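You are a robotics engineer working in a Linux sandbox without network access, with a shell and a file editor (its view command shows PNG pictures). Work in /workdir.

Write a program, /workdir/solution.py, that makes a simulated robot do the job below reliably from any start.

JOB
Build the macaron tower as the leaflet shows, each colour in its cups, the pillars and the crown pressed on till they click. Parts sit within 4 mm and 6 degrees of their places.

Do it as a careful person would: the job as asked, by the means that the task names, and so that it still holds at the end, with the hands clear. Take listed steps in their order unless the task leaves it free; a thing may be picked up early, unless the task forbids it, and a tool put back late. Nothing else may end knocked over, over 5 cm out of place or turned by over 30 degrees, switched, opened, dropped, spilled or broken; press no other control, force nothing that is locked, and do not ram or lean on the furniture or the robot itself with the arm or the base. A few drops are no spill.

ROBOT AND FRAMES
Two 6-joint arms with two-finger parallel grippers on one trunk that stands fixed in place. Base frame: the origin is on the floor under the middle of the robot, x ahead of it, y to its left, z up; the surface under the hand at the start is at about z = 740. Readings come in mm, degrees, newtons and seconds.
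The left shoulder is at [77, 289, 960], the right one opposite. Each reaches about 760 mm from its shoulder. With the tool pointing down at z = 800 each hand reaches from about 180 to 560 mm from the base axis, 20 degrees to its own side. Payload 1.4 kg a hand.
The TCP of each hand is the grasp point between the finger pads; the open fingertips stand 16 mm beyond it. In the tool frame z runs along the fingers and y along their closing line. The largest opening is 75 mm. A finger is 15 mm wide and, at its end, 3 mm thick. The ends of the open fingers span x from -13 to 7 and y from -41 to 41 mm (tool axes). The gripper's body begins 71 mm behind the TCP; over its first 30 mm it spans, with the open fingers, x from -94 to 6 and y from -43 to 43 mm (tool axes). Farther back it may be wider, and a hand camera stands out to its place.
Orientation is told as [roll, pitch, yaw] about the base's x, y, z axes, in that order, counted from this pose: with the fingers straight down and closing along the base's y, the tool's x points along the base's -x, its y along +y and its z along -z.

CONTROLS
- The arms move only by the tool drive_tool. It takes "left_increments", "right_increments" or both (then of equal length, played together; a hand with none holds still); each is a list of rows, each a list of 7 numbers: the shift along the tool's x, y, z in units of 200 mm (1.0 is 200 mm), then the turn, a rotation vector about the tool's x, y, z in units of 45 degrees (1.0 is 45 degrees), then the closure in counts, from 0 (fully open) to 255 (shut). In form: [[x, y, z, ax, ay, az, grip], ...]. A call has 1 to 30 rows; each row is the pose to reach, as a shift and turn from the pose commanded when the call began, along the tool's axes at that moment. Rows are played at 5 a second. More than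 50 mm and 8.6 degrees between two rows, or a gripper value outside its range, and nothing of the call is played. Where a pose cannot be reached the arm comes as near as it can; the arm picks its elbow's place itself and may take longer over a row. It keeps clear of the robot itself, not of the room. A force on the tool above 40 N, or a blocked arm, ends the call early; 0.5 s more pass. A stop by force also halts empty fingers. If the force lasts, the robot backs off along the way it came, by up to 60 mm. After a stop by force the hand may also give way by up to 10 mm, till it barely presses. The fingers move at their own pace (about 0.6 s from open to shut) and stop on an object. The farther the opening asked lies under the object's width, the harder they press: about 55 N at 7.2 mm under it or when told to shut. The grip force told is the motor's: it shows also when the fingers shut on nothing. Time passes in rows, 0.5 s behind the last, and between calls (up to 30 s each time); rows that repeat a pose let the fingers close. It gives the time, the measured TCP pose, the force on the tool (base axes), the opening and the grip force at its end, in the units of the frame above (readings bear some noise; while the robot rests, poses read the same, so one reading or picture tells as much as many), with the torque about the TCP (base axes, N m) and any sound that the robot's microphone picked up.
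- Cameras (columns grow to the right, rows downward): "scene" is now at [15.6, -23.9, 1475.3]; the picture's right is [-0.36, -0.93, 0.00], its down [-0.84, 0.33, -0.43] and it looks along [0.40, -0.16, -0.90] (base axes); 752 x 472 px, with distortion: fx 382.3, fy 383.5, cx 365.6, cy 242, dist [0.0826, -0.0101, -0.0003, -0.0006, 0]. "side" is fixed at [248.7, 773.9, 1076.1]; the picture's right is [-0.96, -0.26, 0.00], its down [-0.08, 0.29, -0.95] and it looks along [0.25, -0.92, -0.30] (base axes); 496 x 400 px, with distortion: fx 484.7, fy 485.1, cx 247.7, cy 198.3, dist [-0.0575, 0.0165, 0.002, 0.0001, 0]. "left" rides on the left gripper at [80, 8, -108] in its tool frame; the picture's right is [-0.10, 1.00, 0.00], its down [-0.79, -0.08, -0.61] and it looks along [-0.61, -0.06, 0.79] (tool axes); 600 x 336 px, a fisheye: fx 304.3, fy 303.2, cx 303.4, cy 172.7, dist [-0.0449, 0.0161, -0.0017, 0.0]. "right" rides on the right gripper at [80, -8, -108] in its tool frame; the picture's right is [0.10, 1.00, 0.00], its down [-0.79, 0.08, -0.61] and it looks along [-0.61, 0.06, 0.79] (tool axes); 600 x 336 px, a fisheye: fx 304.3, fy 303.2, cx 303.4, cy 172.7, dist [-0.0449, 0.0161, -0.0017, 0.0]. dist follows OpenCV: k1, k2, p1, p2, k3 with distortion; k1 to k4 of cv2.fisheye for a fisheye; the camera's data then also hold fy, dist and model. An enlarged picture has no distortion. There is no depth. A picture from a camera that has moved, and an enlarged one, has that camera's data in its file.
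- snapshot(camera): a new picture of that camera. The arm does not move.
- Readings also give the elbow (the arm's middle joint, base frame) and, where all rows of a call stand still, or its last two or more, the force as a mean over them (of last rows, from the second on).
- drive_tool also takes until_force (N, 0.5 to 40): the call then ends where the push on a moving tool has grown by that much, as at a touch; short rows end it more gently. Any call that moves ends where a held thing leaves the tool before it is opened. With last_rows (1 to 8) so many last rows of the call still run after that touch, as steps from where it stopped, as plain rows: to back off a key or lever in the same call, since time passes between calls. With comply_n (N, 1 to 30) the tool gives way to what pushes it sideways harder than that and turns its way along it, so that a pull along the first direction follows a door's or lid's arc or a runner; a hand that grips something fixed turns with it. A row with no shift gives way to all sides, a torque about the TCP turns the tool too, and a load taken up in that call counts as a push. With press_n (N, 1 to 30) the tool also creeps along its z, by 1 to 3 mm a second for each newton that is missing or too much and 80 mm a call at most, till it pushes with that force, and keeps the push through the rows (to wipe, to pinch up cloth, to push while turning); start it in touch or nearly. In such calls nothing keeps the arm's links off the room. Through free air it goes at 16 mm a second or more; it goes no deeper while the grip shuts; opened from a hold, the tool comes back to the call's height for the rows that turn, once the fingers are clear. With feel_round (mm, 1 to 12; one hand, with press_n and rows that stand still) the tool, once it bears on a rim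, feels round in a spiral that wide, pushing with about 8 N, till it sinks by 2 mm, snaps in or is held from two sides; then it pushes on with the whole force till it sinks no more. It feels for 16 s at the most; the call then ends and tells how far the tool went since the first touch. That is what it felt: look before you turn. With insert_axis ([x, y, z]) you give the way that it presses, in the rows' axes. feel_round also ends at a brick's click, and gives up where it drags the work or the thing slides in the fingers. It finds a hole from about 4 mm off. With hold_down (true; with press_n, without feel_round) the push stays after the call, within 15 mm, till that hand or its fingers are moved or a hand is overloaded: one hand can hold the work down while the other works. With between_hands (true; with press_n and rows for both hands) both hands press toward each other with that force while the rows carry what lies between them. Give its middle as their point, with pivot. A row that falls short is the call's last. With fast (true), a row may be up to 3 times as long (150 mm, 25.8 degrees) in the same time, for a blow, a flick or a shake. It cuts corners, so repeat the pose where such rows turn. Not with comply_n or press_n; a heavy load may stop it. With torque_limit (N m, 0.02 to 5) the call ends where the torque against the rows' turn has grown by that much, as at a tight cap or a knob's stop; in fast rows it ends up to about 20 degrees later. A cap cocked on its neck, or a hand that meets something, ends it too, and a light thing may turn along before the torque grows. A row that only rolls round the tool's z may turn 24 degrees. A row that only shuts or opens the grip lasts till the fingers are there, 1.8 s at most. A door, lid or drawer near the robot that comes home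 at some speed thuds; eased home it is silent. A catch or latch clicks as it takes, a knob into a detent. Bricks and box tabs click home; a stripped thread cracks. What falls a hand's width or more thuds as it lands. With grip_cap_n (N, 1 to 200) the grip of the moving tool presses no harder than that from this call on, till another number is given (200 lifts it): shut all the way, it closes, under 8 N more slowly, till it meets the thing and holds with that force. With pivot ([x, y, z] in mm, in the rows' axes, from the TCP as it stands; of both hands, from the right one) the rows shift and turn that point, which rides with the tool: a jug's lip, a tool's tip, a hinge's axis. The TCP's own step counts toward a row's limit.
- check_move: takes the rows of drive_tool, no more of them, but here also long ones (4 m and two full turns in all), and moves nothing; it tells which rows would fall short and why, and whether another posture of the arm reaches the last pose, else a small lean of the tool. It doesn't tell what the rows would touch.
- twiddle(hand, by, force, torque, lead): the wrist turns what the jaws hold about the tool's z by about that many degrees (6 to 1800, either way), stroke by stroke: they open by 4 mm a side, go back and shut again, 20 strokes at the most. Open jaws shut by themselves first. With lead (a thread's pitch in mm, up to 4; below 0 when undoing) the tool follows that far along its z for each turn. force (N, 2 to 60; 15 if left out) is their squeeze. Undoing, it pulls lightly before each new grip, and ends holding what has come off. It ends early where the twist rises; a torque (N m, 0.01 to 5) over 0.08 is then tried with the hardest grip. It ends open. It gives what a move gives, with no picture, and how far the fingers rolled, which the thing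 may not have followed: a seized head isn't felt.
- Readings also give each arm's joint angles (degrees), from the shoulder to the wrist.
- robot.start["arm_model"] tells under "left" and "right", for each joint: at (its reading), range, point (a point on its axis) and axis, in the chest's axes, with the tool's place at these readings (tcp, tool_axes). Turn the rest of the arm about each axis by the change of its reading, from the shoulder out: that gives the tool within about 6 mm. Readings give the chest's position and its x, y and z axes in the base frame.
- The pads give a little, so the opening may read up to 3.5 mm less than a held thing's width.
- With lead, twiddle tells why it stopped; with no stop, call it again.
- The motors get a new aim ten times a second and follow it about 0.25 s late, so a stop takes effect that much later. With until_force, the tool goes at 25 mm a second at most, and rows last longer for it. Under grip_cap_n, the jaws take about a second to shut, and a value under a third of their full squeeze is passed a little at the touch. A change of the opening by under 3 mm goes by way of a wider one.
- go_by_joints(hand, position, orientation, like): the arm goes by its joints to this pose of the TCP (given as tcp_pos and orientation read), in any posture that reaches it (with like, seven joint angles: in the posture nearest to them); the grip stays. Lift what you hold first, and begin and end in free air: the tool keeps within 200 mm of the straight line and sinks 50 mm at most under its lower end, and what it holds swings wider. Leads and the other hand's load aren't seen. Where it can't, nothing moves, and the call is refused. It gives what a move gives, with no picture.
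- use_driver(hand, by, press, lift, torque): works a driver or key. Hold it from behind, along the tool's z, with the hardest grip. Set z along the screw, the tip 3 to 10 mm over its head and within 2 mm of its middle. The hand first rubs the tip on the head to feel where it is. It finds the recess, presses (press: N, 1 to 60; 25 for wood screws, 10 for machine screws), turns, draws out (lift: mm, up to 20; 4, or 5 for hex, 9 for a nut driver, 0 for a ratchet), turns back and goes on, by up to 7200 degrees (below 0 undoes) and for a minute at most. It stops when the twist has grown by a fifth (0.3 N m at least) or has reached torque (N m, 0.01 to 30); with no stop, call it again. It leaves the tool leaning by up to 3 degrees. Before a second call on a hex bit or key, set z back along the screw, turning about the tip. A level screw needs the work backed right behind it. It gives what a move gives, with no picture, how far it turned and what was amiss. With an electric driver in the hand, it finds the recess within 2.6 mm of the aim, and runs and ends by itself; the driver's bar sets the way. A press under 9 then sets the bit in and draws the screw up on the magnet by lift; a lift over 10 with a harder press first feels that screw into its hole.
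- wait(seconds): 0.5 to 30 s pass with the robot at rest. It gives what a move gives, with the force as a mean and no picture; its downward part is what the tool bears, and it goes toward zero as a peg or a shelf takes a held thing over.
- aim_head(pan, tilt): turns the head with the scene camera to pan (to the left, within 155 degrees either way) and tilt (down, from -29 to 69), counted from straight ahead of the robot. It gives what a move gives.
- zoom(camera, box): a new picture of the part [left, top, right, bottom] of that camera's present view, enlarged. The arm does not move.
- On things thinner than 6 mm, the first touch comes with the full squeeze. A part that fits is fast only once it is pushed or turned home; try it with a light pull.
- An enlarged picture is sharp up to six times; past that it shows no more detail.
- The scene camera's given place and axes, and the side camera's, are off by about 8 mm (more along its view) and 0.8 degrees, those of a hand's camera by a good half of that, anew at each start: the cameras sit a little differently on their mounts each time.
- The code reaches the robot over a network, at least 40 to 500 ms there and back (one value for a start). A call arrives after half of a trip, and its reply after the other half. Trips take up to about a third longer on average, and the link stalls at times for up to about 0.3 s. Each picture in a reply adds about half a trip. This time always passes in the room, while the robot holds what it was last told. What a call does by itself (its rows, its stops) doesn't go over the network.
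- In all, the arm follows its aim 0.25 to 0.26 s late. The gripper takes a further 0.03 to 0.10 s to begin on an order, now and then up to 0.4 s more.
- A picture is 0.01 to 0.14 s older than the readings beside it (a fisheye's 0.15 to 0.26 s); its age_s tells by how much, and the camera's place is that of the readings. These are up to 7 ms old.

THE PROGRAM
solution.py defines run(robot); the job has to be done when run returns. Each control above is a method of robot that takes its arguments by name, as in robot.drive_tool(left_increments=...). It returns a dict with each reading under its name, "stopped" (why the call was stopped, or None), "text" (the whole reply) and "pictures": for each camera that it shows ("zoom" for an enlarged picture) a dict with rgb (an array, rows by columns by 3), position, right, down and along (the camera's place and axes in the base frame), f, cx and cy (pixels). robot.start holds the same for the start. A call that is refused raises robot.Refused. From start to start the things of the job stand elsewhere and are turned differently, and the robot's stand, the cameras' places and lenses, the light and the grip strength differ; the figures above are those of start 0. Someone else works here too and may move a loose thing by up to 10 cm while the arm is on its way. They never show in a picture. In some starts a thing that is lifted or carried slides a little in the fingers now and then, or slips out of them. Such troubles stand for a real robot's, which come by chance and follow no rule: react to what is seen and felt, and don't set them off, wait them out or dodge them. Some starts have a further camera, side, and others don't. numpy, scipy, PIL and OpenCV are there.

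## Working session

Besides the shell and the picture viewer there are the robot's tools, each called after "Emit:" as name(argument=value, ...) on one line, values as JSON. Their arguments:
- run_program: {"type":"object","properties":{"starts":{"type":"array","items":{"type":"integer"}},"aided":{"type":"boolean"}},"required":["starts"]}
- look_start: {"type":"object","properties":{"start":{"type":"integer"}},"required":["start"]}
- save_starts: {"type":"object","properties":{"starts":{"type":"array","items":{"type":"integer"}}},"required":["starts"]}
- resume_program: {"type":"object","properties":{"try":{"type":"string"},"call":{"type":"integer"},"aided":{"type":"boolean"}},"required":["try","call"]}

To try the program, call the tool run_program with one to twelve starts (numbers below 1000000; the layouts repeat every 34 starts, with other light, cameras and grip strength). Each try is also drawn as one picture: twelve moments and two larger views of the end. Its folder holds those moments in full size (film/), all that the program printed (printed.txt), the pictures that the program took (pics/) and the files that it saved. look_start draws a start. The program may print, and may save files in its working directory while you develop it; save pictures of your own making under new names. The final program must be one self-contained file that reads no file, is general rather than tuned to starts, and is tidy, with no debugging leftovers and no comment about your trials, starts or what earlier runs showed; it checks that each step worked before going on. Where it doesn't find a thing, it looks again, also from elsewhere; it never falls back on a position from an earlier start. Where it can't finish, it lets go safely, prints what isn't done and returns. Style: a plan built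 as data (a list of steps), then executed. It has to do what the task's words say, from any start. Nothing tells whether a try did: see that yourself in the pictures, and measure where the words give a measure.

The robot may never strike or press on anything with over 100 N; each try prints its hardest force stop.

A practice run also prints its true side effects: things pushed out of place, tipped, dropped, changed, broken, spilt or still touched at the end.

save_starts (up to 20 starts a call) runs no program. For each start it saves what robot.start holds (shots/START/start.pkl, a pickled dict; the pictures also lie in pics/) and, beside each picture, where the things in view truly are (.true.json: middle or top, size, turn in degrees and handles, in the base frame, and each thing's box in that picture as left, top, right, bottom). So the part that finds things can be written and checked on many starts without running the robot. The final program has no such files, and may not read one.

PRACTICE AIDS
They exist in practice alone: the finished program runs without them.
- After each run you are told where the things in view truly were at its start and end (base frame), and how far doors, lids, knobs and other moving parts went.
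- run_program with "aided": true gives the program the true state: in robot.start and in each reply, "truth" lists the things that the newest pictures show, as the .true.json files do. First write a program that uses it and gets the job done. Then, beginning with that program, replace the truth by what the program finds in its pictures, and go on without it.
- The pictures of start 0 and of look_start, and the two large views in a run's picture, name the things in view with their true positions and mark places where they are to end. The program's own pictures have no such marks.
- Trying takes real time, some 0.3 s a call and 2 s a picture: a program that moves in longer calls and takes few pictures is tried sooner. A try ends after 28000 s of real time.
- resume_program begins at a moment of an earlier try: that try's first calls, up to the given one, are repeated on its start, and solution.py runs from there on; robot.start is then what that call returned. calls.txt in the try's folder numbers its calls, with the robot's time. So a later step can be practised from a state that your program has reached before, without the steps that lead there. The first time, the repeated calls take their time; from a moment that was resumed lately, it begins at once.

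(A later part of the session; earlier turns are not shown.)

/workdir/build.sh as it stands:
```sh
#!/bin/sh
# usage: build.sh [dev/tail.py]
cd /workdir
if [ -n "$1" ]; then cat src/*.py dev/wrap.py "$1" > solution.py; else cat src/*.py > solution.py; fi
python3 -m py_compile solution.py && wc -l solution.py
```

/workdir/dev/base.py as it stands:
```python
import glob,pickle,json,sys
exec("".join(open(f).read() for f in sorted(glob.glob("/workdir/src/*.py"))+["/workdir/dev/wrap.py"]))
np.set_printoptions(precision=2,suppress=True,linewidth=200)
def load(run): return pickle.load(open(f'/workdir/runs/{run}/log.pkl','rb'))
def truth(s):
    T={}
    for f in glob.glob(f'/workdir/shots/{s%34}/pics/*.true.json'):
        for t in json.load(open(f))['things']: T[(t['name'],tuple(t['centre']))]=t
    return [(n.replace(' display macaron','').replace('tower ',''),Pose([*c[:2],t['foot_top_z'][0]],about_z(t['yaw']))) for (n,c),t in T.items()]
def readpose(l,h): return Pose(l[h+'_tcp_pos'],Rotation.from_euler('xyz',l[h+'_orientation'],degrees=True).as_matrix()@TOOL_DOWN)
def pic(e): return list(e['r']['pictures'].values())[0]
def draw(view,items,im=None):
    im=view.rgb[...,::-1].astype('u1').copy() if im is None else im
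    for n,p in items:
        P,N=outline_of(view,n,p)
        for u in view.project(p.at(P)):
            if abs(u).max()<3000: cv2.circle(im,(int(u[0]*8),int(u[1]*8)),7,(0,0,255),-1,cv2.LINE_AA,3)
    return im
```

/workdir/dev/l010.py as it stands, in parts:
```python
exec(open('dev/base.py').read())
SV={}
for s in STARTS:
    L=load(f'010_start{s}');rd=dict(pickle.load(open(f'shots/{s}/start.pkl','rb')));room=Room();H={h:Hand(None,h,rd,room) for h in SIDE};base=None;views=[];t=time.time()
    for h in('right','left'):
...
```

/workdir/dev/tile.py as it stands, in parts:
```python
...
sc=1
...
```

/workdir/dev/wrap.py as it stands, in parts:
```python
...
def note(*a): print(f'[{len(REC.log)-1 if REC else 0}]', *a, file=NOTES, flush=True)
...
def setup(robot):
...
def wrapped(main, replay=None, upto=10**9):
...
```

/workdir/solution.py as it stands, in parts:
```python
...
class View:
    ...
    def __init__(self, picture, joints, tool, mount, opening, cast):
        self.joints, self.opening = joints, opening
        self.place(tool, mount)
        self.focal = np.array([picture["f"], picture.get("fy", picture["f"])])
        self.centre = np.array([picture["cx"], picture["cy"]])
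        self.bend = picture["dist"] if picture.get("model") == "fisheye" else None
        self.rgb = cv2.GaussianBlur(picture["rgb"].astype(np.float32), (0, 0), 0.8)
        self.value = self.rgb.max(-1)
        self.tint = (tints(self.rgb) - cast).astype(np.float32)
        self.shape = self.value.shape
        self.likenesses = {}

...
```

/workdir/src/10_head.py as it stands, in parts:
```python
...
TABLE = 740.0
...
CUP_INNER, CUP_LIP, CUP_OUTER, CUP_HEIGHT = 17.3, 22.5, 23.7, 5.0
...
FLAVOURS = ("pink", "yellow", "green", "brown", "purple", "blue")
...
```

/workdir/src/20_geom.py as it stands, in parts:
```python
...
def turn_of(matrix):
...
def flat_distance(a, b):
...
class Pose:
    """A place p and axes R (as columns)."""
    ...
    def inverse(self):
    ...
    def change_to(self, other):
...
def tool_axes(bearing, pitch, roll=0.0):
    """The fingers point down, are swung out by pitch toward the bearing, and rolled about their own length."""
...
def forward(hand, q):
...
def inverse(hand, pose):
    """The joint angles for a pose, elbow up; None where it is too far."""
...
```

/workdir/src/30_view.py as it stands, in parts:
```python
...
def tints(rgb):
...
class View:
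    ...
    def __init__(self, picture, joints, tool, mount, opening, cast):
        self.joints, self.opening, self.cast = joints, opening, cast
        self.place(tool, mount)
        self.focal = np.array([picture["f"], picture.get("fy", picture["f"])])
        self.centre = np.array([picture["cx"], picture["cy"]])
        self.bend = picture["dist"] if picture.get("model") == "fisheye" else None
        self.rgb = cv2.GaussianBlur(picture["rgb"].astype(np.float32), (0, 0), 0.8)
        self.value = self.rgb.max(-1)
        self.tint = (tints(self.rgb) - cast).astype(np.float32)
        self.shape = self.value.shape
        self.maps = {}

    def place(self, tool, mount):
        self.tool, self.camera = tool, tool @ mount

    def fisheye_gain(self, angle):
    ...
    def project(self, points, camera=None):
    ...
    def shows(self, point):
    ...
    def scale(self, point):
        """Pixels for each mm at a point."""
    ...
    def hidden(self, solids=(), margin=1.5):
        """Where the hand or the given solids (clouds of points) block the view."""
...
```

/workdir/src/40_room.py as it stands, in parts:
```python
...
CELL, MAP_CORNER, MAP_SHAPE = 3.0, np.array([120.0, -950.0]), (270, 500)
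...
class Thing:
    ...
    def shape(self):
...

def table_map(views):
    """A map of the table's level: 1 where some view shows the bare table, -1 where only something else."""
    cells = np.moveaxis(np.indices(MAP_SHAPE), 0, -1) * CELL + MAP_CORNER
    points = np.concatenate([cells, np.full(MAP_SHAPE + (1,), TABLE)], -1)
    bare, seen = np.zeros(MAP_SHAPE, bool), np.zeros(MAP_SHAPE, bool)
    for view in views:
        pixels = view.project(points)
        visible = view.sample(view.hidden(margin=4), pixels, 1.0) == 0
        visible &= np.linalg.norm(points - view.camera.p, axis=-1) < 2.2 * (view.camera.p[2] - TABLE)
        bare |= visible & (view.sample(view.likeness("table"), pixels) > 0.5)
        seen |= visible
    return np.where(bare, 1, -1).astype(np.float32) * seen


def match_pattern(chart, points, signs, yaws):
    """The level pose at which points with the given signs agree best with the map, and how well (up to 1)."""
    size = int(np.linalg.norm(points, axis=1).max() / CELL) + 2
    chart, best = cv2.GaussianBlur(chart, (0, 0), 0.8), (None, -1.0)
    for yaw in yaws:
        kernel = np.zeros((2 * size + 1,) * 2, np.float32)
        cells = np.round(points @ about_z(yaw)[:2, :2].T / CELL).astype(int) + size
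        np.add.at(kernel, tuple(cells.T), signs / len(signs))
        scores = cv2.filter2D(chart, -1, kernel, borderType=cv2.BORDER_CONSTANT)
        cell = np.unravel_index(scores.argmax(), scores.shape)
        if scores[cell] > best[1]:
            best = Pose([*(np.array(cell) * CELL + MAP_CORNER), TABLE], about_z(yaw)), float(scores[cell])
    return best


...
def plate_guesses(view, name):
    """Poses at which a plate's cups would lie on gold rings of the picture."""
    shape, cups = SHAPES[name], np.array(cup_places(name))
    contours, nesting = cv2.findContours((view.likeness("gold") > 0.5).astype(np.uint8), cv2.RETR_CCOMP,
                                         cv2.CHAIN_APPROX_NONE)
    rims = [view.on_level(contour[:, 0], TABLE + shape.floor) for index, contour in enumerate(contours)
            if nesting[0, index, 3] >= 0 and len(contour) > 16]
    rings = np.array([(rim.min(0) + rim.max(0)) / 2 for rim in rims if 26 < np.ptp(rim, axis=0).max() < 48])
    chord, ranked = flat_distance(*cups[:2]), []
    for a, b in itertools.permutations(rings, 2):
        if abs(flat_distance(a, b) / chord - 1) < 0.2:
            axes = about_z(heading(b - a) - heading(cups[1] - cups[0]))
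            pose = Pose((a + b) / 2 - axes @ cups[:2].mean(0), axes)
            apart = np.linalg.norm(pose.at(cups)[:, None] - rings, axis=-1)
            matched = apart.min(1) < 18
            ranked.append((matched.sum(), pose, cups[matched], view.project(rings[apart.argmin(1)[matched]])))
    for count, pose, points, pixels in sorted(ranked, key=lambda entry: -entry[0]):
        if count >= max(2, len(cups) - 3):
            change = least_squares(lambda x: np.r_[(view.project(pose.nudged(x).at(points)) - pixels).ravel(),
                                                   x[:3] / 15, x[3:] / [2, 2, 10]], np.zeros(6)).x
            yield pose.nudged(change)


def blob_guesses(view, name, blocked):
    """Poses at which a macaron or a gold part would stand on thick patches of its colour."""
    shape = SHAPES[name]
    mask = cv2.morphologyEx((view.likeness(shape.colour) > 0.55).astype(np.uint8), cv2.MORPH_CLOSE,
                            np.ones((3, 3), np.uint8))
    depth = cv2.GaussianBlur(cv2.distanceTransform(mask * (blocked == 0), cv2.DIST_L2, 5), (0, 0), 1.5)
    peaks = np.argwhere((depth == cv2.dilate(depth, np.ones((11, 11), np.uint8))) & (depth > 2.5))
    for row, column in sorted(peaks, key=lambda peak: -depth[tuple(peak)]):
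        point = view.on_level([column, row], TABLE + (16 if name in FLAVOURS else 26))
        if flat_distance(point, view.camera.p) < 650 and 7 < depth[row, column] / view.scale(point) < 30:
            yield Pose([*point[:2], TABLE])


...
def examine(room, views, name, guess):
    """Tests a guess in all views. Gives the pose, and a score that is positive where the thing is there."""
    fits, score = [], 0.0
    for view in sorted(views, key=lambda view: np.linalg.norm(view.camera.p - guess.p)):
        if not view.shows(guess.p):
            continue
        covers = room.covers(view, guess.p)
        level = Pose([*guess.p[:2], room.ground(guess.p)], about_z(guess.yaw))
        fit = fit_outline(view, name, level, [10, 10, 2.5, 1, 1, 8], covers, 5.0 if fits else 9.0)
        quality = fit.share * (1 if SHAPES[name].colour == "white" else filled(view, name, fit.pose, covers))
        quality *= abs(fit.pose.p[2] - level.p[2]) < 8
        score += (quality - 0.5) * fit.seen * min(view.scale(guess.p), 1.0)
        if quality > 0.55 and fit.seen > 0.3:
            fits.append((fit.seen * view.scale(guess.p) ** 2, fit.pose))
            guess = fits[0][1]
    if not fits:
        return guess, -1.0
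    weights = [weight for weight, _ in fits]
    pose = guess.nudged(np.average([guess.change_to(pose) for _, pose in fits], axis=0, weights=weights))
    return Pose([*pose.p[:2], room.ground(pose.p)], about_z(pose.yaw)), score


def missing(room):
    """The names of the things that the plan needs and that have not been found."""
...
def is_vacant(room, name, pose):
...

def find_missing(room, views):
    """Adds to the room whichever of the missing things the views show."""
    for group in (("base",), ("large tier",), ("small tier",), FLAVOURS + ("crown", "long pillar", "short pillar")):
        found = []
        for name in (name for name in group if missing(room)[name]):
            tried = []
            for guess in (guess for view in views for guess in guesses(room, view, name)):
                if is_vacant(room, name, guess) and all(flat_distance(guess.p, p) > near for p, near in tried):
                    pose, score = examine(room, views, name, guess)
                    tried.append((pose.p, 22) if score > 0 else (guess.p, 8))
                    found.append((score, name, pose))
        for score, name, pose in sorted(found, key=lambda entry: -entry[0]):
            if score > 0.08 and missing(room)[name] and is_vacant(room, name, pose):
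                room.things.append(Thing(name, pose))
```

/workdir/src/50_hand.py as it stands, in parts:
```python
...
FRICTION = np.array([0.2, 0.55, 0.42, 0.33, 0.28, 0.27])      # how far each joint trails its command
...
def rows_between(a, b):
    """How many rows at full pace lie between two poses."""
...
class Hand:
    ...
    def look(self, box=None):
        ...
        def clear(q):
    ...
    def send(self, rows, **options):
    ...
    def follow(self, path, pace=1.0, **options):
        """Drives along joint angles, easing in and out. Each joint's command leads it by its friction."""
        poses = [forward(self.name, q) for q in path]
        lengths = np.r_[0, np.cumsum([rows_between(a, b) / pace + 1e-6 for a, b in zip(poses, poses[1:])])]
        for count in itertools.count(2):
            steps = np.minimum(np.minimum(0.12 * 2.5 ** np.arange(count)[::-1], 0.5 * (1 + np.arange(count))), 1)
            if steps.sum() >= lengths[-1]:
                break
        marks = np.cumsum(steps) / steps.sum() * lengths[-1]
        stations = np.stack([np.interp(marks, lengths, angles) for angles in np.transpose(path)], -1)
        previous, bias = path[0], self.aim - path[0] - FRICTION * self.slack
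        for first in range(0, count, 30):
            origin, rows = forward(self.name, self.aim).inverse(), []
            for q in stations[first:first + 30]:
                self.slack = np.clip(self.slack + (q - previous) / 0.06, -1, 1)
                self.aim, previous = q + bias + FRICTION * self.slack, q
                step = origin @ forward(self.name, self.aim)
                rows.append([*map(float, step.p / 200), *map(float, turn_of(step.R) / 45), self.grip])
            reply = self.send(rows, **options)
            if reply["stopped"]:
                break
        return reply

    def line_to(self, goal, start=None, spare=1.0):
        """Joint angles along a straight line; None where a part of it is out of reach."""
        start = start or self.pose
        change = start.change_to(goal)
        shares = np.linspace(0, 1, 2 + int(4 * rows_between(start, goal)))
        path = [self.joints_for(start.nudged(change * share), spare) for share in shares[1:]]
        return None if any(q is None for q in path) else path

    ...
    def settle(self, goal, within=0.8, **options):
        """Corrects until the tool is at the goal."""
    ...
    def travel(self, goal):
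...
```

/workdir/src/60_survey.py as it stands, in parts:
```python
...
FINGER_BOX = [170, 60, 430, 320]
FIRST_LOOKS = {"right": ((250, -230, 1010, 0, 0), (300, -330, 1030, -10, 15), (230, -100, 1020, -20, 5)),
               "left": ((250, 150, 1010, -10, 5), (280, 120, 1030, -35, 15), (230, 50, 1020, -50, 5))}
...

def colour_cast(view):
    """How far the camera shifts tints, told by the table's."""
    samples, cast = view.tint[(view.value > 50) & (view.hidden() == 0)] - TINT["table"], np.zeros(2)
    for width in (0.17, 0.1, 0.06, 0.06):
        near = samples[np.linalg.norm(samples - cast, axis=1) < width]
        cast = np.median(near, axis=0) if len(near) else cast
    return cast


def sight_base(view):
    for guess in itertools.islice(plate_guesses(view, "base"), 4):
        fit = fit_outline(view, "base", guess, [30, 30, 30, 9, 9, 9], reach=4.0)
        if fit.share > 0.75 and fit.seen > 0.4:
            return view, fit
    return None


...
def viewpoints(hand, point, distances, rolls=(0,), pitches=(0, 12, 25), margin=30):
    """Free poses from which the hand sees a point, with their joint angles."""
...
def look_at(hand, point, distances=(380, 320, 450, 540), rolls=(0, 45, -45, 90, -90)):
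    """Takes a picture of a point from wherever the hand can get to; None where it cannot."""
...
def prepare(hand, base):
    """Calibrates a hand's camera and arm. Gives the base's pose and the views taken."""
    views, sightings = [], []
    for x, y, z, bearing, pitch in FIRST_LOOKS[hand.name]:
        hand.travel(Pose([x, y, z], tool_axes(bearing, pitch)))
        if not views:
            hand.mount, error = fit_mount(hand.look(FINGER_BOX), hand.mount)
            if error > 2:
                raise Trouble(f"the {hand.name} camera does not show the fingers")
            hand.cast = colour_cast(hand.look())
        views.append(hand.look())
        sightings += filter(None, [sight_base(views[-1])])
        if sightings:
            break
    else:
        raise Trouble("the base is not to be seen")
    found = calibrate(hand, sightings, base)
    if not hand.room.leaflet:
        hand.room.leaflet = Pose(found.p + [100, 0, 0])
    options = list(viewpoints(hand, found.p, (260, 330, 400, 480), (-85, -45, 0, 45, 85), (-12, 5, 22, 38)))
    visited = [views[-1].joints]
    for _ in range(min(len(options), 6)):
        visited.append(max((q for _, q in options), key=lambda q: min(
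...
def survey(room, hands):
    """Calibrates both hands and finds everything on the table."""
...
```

```bash
cd /workdir && cat > dev/e5.py <<'E'
SHOTS=[]
def main(robot):
    room, hands = setup(robot)
    views = survey(room, hands)
    note({h: hands[h].errors for h in hands}); print('missing', dict(missing(room)))
    hand=hands['right']
    near=min((t for t in room.things if t.name in FLAVOURS),key=lambda t:flat_distance(t.pose.p,[350,-200]))
    for t in [t for t in room.things if t.name not in FLAVOURS]+[near]:
        point=t.pose.p+[0,0,t.shape.height/2]
        for pitches,rolls in (((0,10,20,30),(0,)),((35,45),(0,)),((20,35,10),(60,-60,30))):
            for pose,q in viewpoints(hand,point,(200,240,290) if t.shape.radius<50 else (230,280,330),rolls,pitches,15):
                hand.travel(pose); e=hand.pose.change_to(pose); hand.settle(pose); note(t.name,e,hand.pose.change_to(pose))
                SHOTS.append((t,hand.look([150,0,450,300]))); break
    pose=Pose([250,-100,1040],tool_axes(30,-30)); hand.travel(pose); SHOTS.append((None,hand.look()))
    pose=Pose([300,-100,1000],tool_axes(90,-10,10)); hand.travel(pose); SHOTS.append((None,hand.look()))
    return room,hands,views
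run = wrapped(main)
E
./build.sh dev/e5.py
```

```text
1189 solution.py
```

Emit:
run_program(starts=[0,31])

```text
start 0: the program ran to its end; ended at 27 s after 20 calls; force stops 0; side effects: none; picture: runs/011_start0/film.png
truly, at the start (base frame, mm): tower base middle [411.0, -205.0, 762.0], turned -93.0 degrees; large tier middle [350.0, -520.0, 751.0], turned -10.0 degrees; small tier middle [588.0, -599.0, 751.0], turned 65.0 degrees; pink display macaron middle [358.0, 138.0, 757.0], turned -20.0 degrees; yellow display macaron middle [569.0, 234.0, 753.0], turned 107.0 degrees; pink display macaron middle [660.0, 197.0, 753.0], turned 171.0 degrees; yellow display macaron middle [402.0, 30.0, 757.0], turned -178.0 degrees; pink display macaron middle [438.0, -53.0, 753.0], turned 47.0 degrees; yellow display macaron middle [687.0, 12.0, 753.0], turned -34.0 degrees; green display macaron middle [424.0, 90.0, 757.0], turned -164.0 degrees; brown display macaron middle [354.0, 276.0, 753.0], turned 60.0 degrees; green display macaron middle [675.0, 103.0, 753.0], turned -19.0 degrees; brown display macaron middle [264.0, -95.0, 753.0], turned 61.0 degrees; purple display macaron middle [271.0, 276.0, 753.0], turned 70.0 degrees; purple display macaron middle [534.0, 23.0, 757.0], turned 132.0 degrees; purple display macaron middle [536.0, 118.0, 757.0], turned 45.0 degrees
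truly, at the end (base frame, mm): tower base middle [411.0, -205.0, 762.0], turned -93.0 degrees; large tier middle [350.0, -520.0, 751.0], turned -10.0 degrees; small tier middle [588.0, -599.0, 751.0], turned 65.0 degrees; pink display macaron middle [358.0, 138.0, 757.0], turned -20.0 degrees; yellow display macaron middle [569.0, 234.0, 753.0], turned 107.0 degrees; pink display macaron middle [660.0, 197.0, 753.0], turned 171.0 degrees; yellow display macaron middle [402.0, 30.0, 757.0], turned -178.0 degrees; pink display macaron middle [438.0, -53.0, 753.0], turned 47.0 degrees; yellow display macaron middle [687.0, 12.0, 753.0], turned -34.0 degrees; green display macaron middle [424.0, 90.0, 757.0], turned -164.0 degrees; brown display macaron middle [354.0, 276.0, 753.0], turned 60.0 degrees; green display macaron middle [675.0, 103.0, 753.0], turned -19.0 degrees; brown display macaron middle [264.0, -95.0, 753.0], turned 61.0 degrees; purple display macaron middle [271.0, 276.0, 753.0], turned 70.0 degrees; purple display macaron middle [534.0, 23.0, 757.0], turned 132.0 degrees; purple display macaron middle [536.0, 118.0, 757.0], turned 45.0 degrees
Traceback (most recent call last):
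  File "solution.py", line 1169, in run
    try: main(REC)
         ~~~~^^^^^
  File "solution.py", line 1176, in main
    views = survey(room, hands)
  File "solution.py", line 1118, in survey
    views += filter(None, [look_at(hand, base.p + [x, y, 0]) for x, y in SURVEY[hand.name]])
                           ~~~~~~~^^^^^^^^^^^^^^^^^^^^^^^^^^
  File "solution.py", line 1070, in look_at
    hand.travel(pose)
    ~~~~~~~~~~~^^^^^^
  File "solution.py", line 992, in travel
    self.check(self.follow(self.route(end)))
               ~~~~~~~~~~~^^^^^^^^^^^^^^^^^
  File "solution.py", line 922, in follow
    reply = self.send(rows, **options)
  File "solution.py", line 899, in send
    reply = self.call("drive_tool", **{f"{self.name}_increments": rows}, **options)
  File "solution.py", line 857, in call
    reply = getattr(self.robot, control)(**arguments)
  File "solution.py", line 1149, in f
    r = getattr(s.robot, c)(**k); s.log.append(dict(c=c, k=k, r=s.pack(r)))
Refused: row 5 steps farther than a row can; nothing moved
calls 20 wall 37 in robot 36

start 31: the program ran to its end; ended at 48 s after 32 calls; force stops 0; side effects: none; picture: runs/011_start31/film.png
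truly, at the start (base frame, mm): tower base middle [289.0, -247.0, 762.0], turned 179.0 degrees; large tier middle [303.0, -618.0, 751.0], turned -102.0 degrees; small tier middle [515.0, -674.0, 751.0], turned 20.0 degrees; pink display macaron middle [187.0, -77.0, 755.0], turned 77.0 degrees; yellow display macaron middle [360.0, 227.0, 753.0], turned -170.0 degrees; pink display macaron middle [385.0, 45.0, 757.0], turned -90.0 degrees; yellow display macaron middle [512.0, 227.0, 753.0], turned 72.0 degrees; pink display macaron middle [285.0, -20.0, 757.0], turned -159.0 degrees; yellow display macaron middle [603.0, 214.0, 753.0], turned -123.0 degrees; green display macaron middle [432.0, -45.0, 757.0], turned -3.0 degrees; brown display macaron middle [626.0, -1.0, 753.0], turned 41.0 degrees; green display macaron middle [542.0, 102.0, 757.0], turned -107.0 degrees; brown display macaron middle [230.0, 129.0, 757.0], turned -159.0 degrees; purple display macaron middle [344.0, 105.0, 757.0], turned -95.0 degrees; purple display macaron middle [267.0, 208.0, 753.0], turned -156.0 degrees; purple display macaron middle [426.0, -132.0, 753.0], turned -93.0 degrees
truly, at the end (base frame, mm): tower base middle [289.0, -247.0, 762.0], turned 179.0 degrees; large tier middle [303.0, -618.0, 751.0], turned -102.0 degrees; small tier middle [515.0, -674.0, 751.0], turned 20.0 degrees; pink display macaron middle [187.0, -77.0, 755.0], turned 77.0 degrees; yellow display macaron middle [360.0, 227.0, 753.0], turned -170.0 degrees; pink display macaron middle [385.0, 45.0, 757.0], turned -90.0 degrees; yellow display macaron middle [512.0, 227.0, 753.0], turned 72.0 degrees; pink display macaron middle [285.0, -20.0, 757.0], turned -159.0 degrees; yellow display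 macaron middle [603.0, 214.0, 753.0], turned -123.0 degrees; green display macaron middle [432.0, -45.0, 757.0], turned -3.0 degrees; brown display macaron middle [626.0, -1.0, 753.0], turned 41.0 degrees; green display macaron middle [542.0, 102.0, 757.0], turned -107.0 degrees; brown display macaron middle [230.0, 129.0, 757.0], turned -159.0 degrees; purple display macaron middle [344.0, 105.0, 757.0], turned -95.0 degrees; purple display macaron middle [267.0, 208.0, 753.0], turned -156.0 degrees; purple display macaron middle [426.0, -132.0, 753.0], turned -93.0 degrees
Traceback (most recent call last):
  File "solution.py", line 1169, in run
    try: main(REC)
         ~~~~^^^^^
  File "solution.py", line 1176, in main
    views = survey(room, hands)
  File "solution.py", line 1116, in survey
    base, taken = prepare(hand, base)
                  ~~~~~~~^^^^^^^^^^^^
  File "solution.py", line 1090, in prepare
    raise Trouble("the base is not to be seen")
<run_path>.Trouble: the base is not to be seen
calls 33 wall 60 in robot 59
```

```bash
cd /workdir && ls runs/011_start31/pics | grep png | tr '\n' ' '; python3 dev/tile.py dev/t2.png 4 x0.7 $(ls runs/011_start31/pics/*{right,left}.png | grep -v 000_ | sort | tail -16)
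```

```text
000_left.png 000_right.png 000_scene.png 000_side.png 004_zoom.png 005_right.png 006_right.png 009_right.png 011_right.png 014_right.png 016_right.png 019_right.png 021_right.png 024_right.png 026_right.png 029_right.png 033_zoom.png 034_left.png 035_left.png 037_left.png 040_left.png 
```

View /workdir/dev/t2.png

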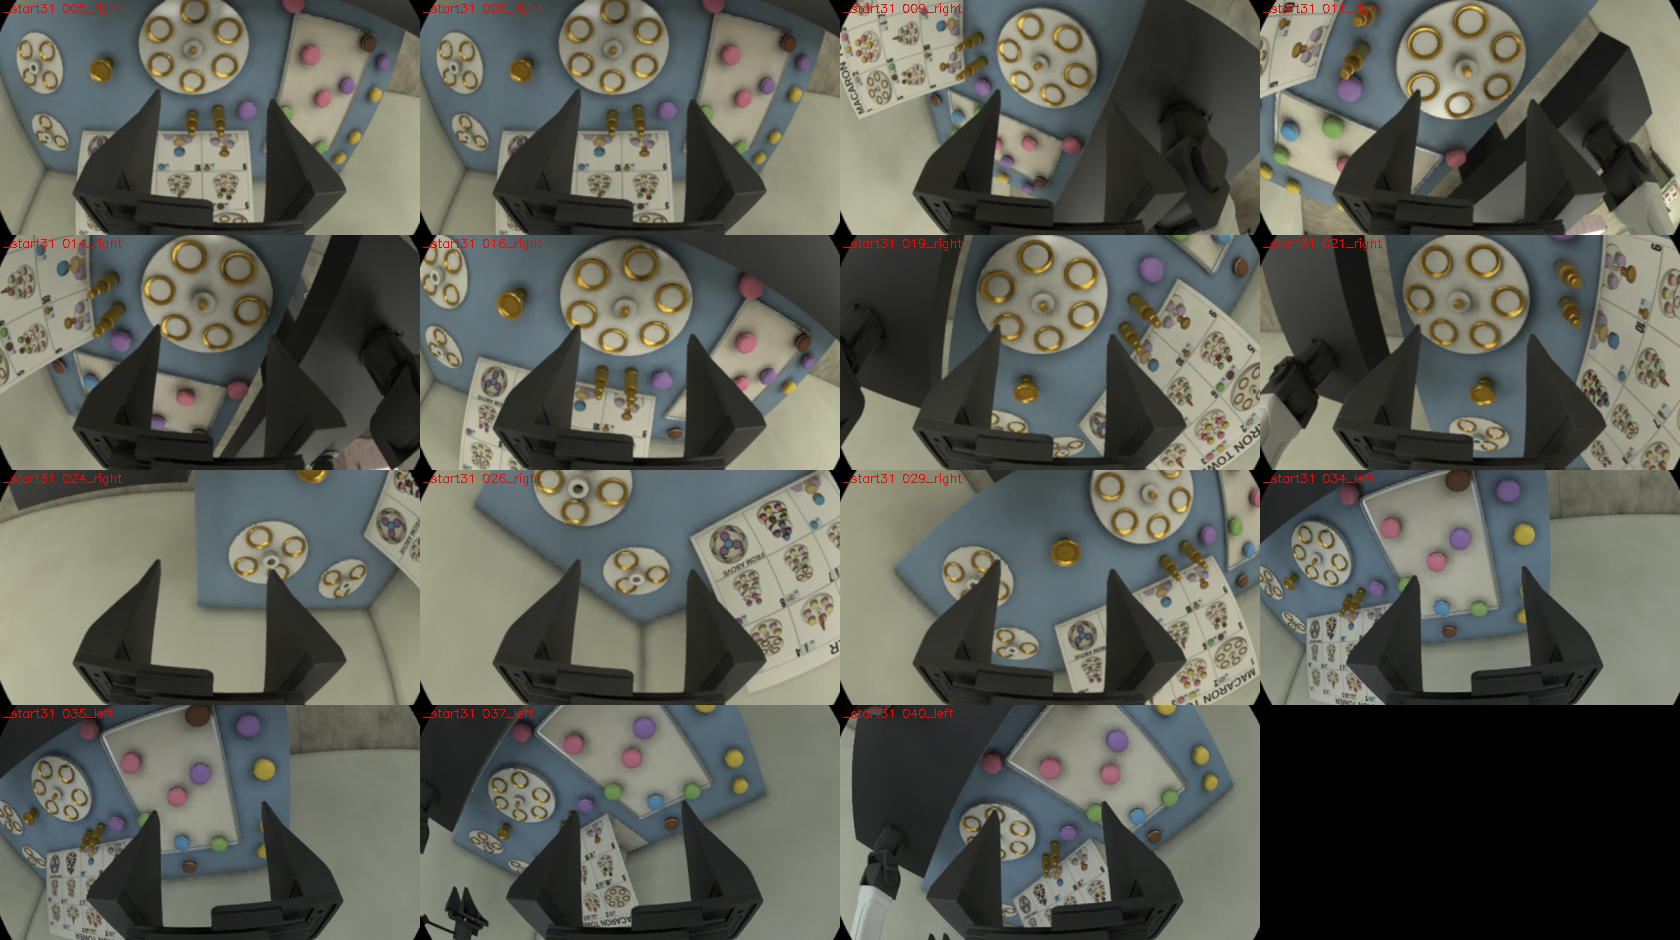

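```bash
cd /workdir && python3 - <<'E'
p='/workdir/src/40_room.py';s=open(p).read()
i=s.index('def table_map(');j=s.index('def match_pattern(')
s=s[:i]+'''def map_of(view, image, z):
    """An image of the view, laid out on a map of the level z; and where the view shows that level."""
    cells = np.moveaxis(np.indices(MAP_SHAPE), 0, -1) * CELL + MAP_CORNER
    points = np.concatenate([cells, np.full(MAP_SHAPE + (1,), z)], -1)
    pixels = view.project(points).astype(np.float32)
    visible = cv2.remap(view.hidden(margin=3), pixels, None, cv2.INTER_NEAREST, borderValue=1) == 0
    visible &= np.linalg.norm(points - view.camera.p, axis=-1) < 2.2 * (view.camera.p[2] - z)
    return cv2.remap(image, pixels, None, cv2.INTER_LINEAR) * visible, visible


def table_map(views):
    """A map of the table's level: 1 where some view shows the bare table, -1 where only something else."""
    likeness, visible = zip(*(map_of(view, view.likeness("table") * (view.value > 45), TABLE) for view in views))
    return np.where(np.max(likeness, axis=0) > 0.5, 1, -1).astype(np.float32) * np.any(visible, axis=0)


def peaks_of(image, least, apart):
    """Where the image is at its highest, as (row, column), the highest first."""
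    peaks = np.argwhere((image == cv2.dilate(image, np.ones((2 * apart + 1,) * 2, np.uint8))) & (image > least))
    return peaks[np.argsort(-image[tuple(peaks.T)])]


'''+s[j:]
i=s.index('    contours, nesting =');j=s.index('    chord, ranked')
s=s[:i]+'''    radius = np.hypot(*np.mgrid[-9:10, -9:10]) * CELL
    on_ring, inside = (radius > CUP_INNER) & (radius < CUP_OUTER), radius < CUP_INNER - 4
    gold, _ = map_of(view, np.clip(view.likeness("gold"), 0, 1), TABLE + shape.floor + 2)
    scores = cv2.filter2D(gold, -1, on_ring / on_ring.sum() - inside / inside.sum())
    rings = np.array([[*(cell * CELL + MAP_CORNER), TABLE + shape.floor] for cell in peaks_of(scores, 0.22, 8)[:30]])
'''+s[j:]
s=s.replace('''    peaks = np.argwhere((depth == cv2.dilate(depth, np.ones((11, 11), np.uint8))) & (depth > 2.5))
    for row, column in sorted(peaks, key=lambda peak: -depth[tuple(peak)]):
''','''    for row, column in peaks_of(depth, 2.5, 5):
''')
open(p,'w').write(s)

p='/workdir/src/50_hand.py';s=open(p).read()
i=s.index('        previous, bias = path[0]');j=s.index('    def line_to')
s=s[:i]+'''        bias, slack, aims = self.aim - path[0] - FRICTION * self.slack, self.slack, [(self.aim, self.slack)]
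        for previous, q in zip([path[0], *stations], stations):
            slack = np.clip(slack + (q - previous) / 0.06, -1, 1)
            last, aim = aims[-1][0], q + bias + FRICTION * slack
            parts = 1 + int(rows_between(forward(self.name, last), forward(self.name, aim)) / 1.2)
            aims += [(part, slack) for part in np.linspace(last, aim, parts + 1)[1:]]
        del aims[0]
        while True:
            origin, rows = forward(self.name, self.aim).inverse(), []
            while aims and len(rows) < 30 and (not rows or np.linalg.norm(rows[-1][3:6]) < 2):
                self.aim, self.slack = aims.pop(0)
                step = origin @ forward(self.name, self.aim)
                rows.append([*map(float, step.p / 200), *map(float, turn_of(step.R) / 45), self.grip])
            reply = self.send(rows, **options)
            if reply["stopped"] or not aims:
                return reply

'''+s[j:]
open(p,'w').write(s)

p='/workdir/src/60_survey.py';s=open(p).read()
i=s.index('FIRST_LOOKS =');j=s.index('def colour_cast')
s=s[:i]+'''FIRST_LOOKS = ((250, -230, 1010, 0, 0), (300, -330, 1030, -10, 15), (230, -100, 1020, -20, 5))
SURVEY = {"right": ((310, -20), (330, -520), (560, -620)), "left": ((600, 90), (330, 100), (340, 290), (600, 290))}


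'''+s[j:]
s=s.replace('''    views, sightings = [], []
    for x, y, z, bearing, pitch in FIRST_LOOKS[hand.name]:
        hand.travel(Pose([x, y, z], tool_axes(bearing, pitch)))
''','''    views, sightings = [], []
    if base:
        poses = [pose for pose, _ in viewpoints(hand, base.p, (400, 460, 540), pitches=(15, 30, 40))][:6:2]
    else:
        poses = [Pose([x, y, z], tool_axes(bearing, pitch)) for x, y, z, bearing, pitch in FIRST_LOOKS]
    for pose in poses:
        hand.travel(pose)
''').replace("look_at(hand, base.p + [x, y, 0])","look_at(hand, np.array([x, y, TABLE]))").replace("reach=4.0)\n        if fit.share > 0.75","reach=5.0)\n        if fit.share > 0.7")
s=s.replace('''            hand.cast = colour_cast(hand.look())
        views.append(hand.look())
''','''        views.append(hand.look())
        if len(views) == 1:
            hand.cast = colour_cast(views[0])
            views[0].balance(hand.cast)
''')
open(p,'w').write(s)
p='/workdir/src/30_view.py';s=open(p).read()
s=s.replace("self.joints, self.opening, self.cast = joints, opening, cast","self.joints, self.opening = joints, opening")
s=s.replace('''        self.tint = (tints(self.rgb) - cast).astype(np.float32)
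        self.shape = self.value.shape
        self.maps = {}
''','''        self.shape = self.value.shape
        self.balance(cast)

    def balance(self, cast):
        self.cast, self.tint, self.maps = cast, (tints(self.rgb) - cast).astype(np.float32), {}
''')
open(p,'w').write(s)
E
python3 dev/a12.py 2>/dev/null | grep  "^t.*{"; ./build.sh dev/e5.py
```

```text
t 76.11850905418396 {}
t 78.42918467521667 {'brown': 1}
t 87.86202597618103 {}
1205 solution.py
```

```bash
cd /workdir && python3 - <<'E'
p='/workdir/src/40_room.py';s=open(p).read()
s=s.replace("for count, pose, points, pixels in sorted(ranked, key=lambda entry: -entry[0]):","for count, pose, points, pixels in sorted(ranked, key=lambda entry: -entry[0])[:2]:")
s=s.replace('''    fits, score = [], 0.0
    for view in sorted(views, key=lambda view: np.linalg.norm(view.camera.p - guess.p)):
        if not view.shows(guess.p):
            continue
''','''    fits, score, evidence = [], 0.0, 0.0
    for view in sorted(views, key=lambda view: np.linalg.norm(view.camera.p - guess.p)):
        if not view.shows(guess.p) or evidence > (3 if fits else 1.5):
            continue
''').replace('''        score += (quality - 0.5) * fit.seen * min(view.scale(guess.p), 1.0)
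''','''        score += (quality - 0.45) * fit.seen * min(view.scale(guess.p), 1.0)
        evidence += fit.seen
''')
s=s.replace('''                    found.append((score, name, pose))
''','''                    found.append((score, name, pose))
                    if score > 0.5 and len(group) == 1:
                        break
''')
s=s.replace('''            if score > 0.08 and''','''            DBG.append((name, round(score, 2), bool(missing(room)[name]), is_vacant(room, name, pose)))
            if score > 0.08 and''').replace("def find_missing","DBG = []\ndef find_missing")
open(p,'w').write(s)
E
cat > dev/a13.py <<'E'
STARTS=[0,1,4];exec(open('dev/l010.py').read())
import cProfile,pstats
for s,(room,views) in SV.items():
    DBG.clear();t=time.time()
    if s==4: cProfile.run('find_missing(room,views)','/tmp/prof')
    else: find_missing(room,views)
    print(s,'%.0fs'%(time.time()-t),dict(missing(room)),' '.join(f"{n[:3]}{float(sc)}{'' if m and v else '(x)'}" for n,sc,m,v in DBG if sc>-.3 and v))
pstats.Stats('/tmp/prof').sort_stats('cumtime').print_stats(14)
E
python3 dev/a13.py | cut -c1-330 | grep -v '^$'
```

```text
0 4s {} bas2.11 lar1.09 sma0.96 bro1.77 pin1.77 yel1.74 pur1.53 gre1.3 yel1.25 pin1.22 pur1.1 cro1.08 lon1.05 blu1.04 pin1.03 yel0.93 sho0.84 gre0.82 pur0.81 bro0.25
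1 5s {} bas2.04 lar1.1 sma0.53 yel1.82 pin1.8 pur1.62 pin1.59 cro1.57 gre1.51 yel1.32 sho1.29 gre1.27 pin1.21 pur0.89 pur0.82 lon0.81 bro0.79 blu0.7 yel0.66 bro0.15 sho-0.28(x)
4 5s {} bas2.03 lar0.98 sma0.55 pin2.08 pur1.68 pur1.62 pur1.55 yel1.41 sho1.37 yel1.36 gre1.2 cro1.13 pin1.12 lon0.94 pin0.94 bro0.9 yel0.88 gre0.58 blu0.51 bro0.27 sho-0.2(x) lon-0.26(x)
Tue Dec 22 15:17:09 2026    /tmp/prof
         2435087 function calls (2435051 primitive calls) in 5.039 seconds
   Ordered by: cumulative time
   List reduced from 341 to 14 due to restriction <14>
   ncalls  tottime  percall  cumtime  percall filename:lineno(function)
        1    0.000    0.000    5.041    5.041 {built-in method builtins.exec}
        1    0.000    0.000    5.041    5.041 <string>:1(<module>)
        1    0.002    0.002    5.041    5.041 <string>:795(find_missing)
      117    0.009    0.000    3.967    0.034 <string>:754(examine)
      363    0.172    0.000    3.451    0.010 <string>:472(fit_outline)
     1328    0.271    0.000    1.498    0.001 <string>:409(outline_of)
      344    0.001    0.000    1.032    0.003 <string>:801(<genexpr>)
     1328    0.149    0.000    0.831    0.001 <string>:440(find_edges)
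      489    0.016    0.000    0.782    0.002 <string>:725(blob_guesses)
     1785    0.762    0.000    0.775    0.000 <string>:337(colour_maps)
    27733    0.317    0.000    0.743    0.000 <string>:303(project)
     2825    0.068    0.000    0.663    0.000 <string>:390(silhouette)
      876    0.124    0.000    0.518    0.001 <string>:357(hidden)
      457    0.001    0.000    0.442    0.001 <string>:351(likeness)
```

```bash
cd /workdir && ./build.sh dev/e5.py
```

```text
1210 solution.py
```

Emit:
run_program(starts=[24,31])

```text
start 24: the program ran to its end; ended at 99 s after 60 calls; force stops 0; side effects: none; picture: runs/012_start24/film.png
truly, at the start (base frame, mm): tower base middle [532.0, -205.0, 762.0], turned -89.0 degrees; large tier middle [412.0, -545.0, 751.0], turned 5.0 degrees; small tier middle [666.0, -606.0, 751.0], turned -99.0 degrees; pink display macaron middle [404.0, 116.0, 757.0], turned -78.0 degrees; yellow display macaron middle [335.0, 185.0, 755.0], turned -165.0 degrees; pink display macaron middle [574.0, -64.0, 753.0], turned 10.0 degrees; yellow display macaron middle [401.0, 28.0, 757.0], turned -90.0 degrees; pink display macaron middle [754.0, 48.0, 753.0], turned 179.0 degrees; yellow display macaron middle [571.0, 30.0, 757.0], turned 168.0 degrees; green display macaron middle [472.0, 128.0, 757.0], turned -168.0 degrees; brown display macaron middle [362.0, -101.0, 753.0], turned -137.0 degrees; green display macaron middle [651.0, 120.0, 757.0], turned -19.0 degrees; brown display macaron middle [558.0, 106.0, 757.0], turned 93.0 degrees; purple display macaron middle [629.0, 259.0, 753.0], turned 23.0 degrees; purple display macaron middle [531.0, 247.0, 753.0], turned 117.0 degrees;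 purple display macaron middle [693.0, 37.0, 757.0], turned -10.0 degrees
truly, at the end (base frame, mm): tower base middle [532.0, -205.0, 762.0], turned -89.0 degrees; large tier middle [412.0, -545.0, 751.0], turned 5.0 degrees; small tier middle [666.0, -606.0, 751.0], turned -99.0 degrees; pink display macaron middle [404.0, 116.0, 757.0], turned -78.0 degrees; yellow display macaron middle [335.0, 185.0, 755.0], turned -165.0 degrees; pink display macaron middle [574.0, -64.0, 753.0], turned 10.0 degrees; yellow display macaron middle [401.0, 28.0, 757.0], turned -90.0 degrees; pink display macaron middle [754.0, 48.0, 753.0], turned 179.0 degrees; yellow display macaron middle [571.0, 30.0, 757.0], turned 168.0 degrees; green display macaron middle [472.0, 128.0, 757.0], turned -168.0 degrees; brown display macaron middle [362.0, -101.0, 753.0], turned -137.0 degrees; green display macaron middle [651.0, 120.0, 757.0], turned -19.0 degrees; brown display macaron middle [558.0, 106.0, 757.0], turned 93.0 degrees; purple display macaron middle [629.0, 259.0, 753.0], turned 23.0 degrees; purple display macaron middle [531.0, 247.0, 753.0], turned 117.0 degrees; purple display macaron middle [693.0, 37.0, 757.0], turned -10.0 degrees
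missing {}
Traceback (most recent call last):
  File "solution.py", line 1190, in run
    try: main(REC)
         ~~~~^^^^^
  File "solution.py", line 1205, in main
    hand.travel(pose); e=hand.pose.change_to(pose); hand.settle(pose); note(t.name,e,hand.pose.change_to(pose))
                                                    ~~~~~~~~~~~^^^^^^
  File "solution.py", line 966, in settle
    self.check(self.glide(goal, **options))
               ~~~~~~~~~~^^^^^^^^^^^^^^^^^
  File "solution.py", line 957, in glide
    raise Trouble("a pose is out of reach")
<run_path>.Trouble: a pose is out of reach
calls 61 wall 113 in robot 105

start 31: the program ran to its end; ended at 187 s after 121 calls; force stops 0; side effects: none; picture: runs/012_start31/film.png
truly, at the start (base frame, mm): tower base middle [289.0, -247.0, 762.0], turned 179.0 degrees; large tier middle [303.0, -618.0, 751.0], turned -102.0 degrees; small tier middle [515.0, -674.0, 751.0], turned 20.0 degrees; pink display macaron middle [187.0, -77.0, 755.0], turned 77.0 degrees; yellow display macaron middle [360.0, 227.0, 753.0], turned -170.0 degrees; pink display macaron middle [385.0, 45.0, 757.0], turned -90.0 degrees; yellow display macaron middle [512.0, 227.0, 753.0], turned 72.0 degrees; pink display macaron middle [285.0, -20.0, 757.0], turned -159.0 degrees; yellow display macaron middle [603.0, 214.0, 753.0], turned -123.0 degrees; green display macaron middle [432.0, -45.0, 757.0], turned -3.0 degrees; brown display macaron middle [626.0, -1.0, 753.0], turned 41.0 degrees; green display macaron middle [542.0, 102.0, 757.0], turned -107.0 degrees; brown display macaron middle [230.0, 129.0, 757.0], turned -159.0 degrees; purple display macaron middle [344.0, 105.0, 757.0], turned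 -95.0 degrees; purple display macaron middle [267.0, 208.0, 753.0], turned -156.0 degrees; purple display macaron middle [426.0, -132.0, 753.0], turned -93.0 degrees
truly, at the end (base frame, mm): tower base middle [289.0, -247.0, 762.0], turned 179.0 degrees; large tier middle [303.0, -618.0, 751.0], turned -102.0 degrees; small tier middle [515.0, -674.0, 751.0], turned 20.0 degrees; pink display macaron middle [187.0, -77.0, 755.0], turned 77.0 degrees; yellow display macaron middle [360.0, 227.0, 753.0], turned -170.0 degrees; pink display macaron middle [385.0, 45.0, 757.0], turned -90.0 degrees; yellow display macaron middle [512.0, 227.0, 753.0], turned 72.0 degrees; pink display macaron middle [285.0, -20.0, 757.0], turned -159.0 degrees; yellow display macaron middle [603.0, 214.0, 753.0], turned -123.0 degrees; green display macaron middle [432.0, -45.0, 757.0], turned -3.0 degrees; brown display macaron middle [626.0, -1.0, 753.0], turned 41.0 degrees; green display macaron middle [542.0, 102.0, 757.0], turned -107.0 degrees; brown display macaron middle [230.0, 129.0, 757.0], turned -159.0 degrees; purple display macaron middle [344.0, 105.0, 757.0], turned -95.0 degrees; purple display macaron middle [267.0, 208.0, 753.0], turned -156.0 degrees; purple display macaron middle [426.0, -132.0, 753.0], turned -93.0 degrees
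missing {'long pillar': 1}
Traceback (most recent call last):
  File "solution.py", line 1190, in run
    try: main(REC)
         ~~~~^^^^^
  File "solution.py", line 1207, in main
    pose=Pose([250,-100,1040],tool_axes(30,-30)); hand.travel(pose); SHOTS.append((None,hand.look()))
                                                  ~~~~~~~~~~~^^^^^^
  File "solution.py", line 1009, in travel
    raise Trouble("a pose is out of reach")
<run_path>.Trouble: a pose is out of reach
calls 122 wall 202 in robot 194
```

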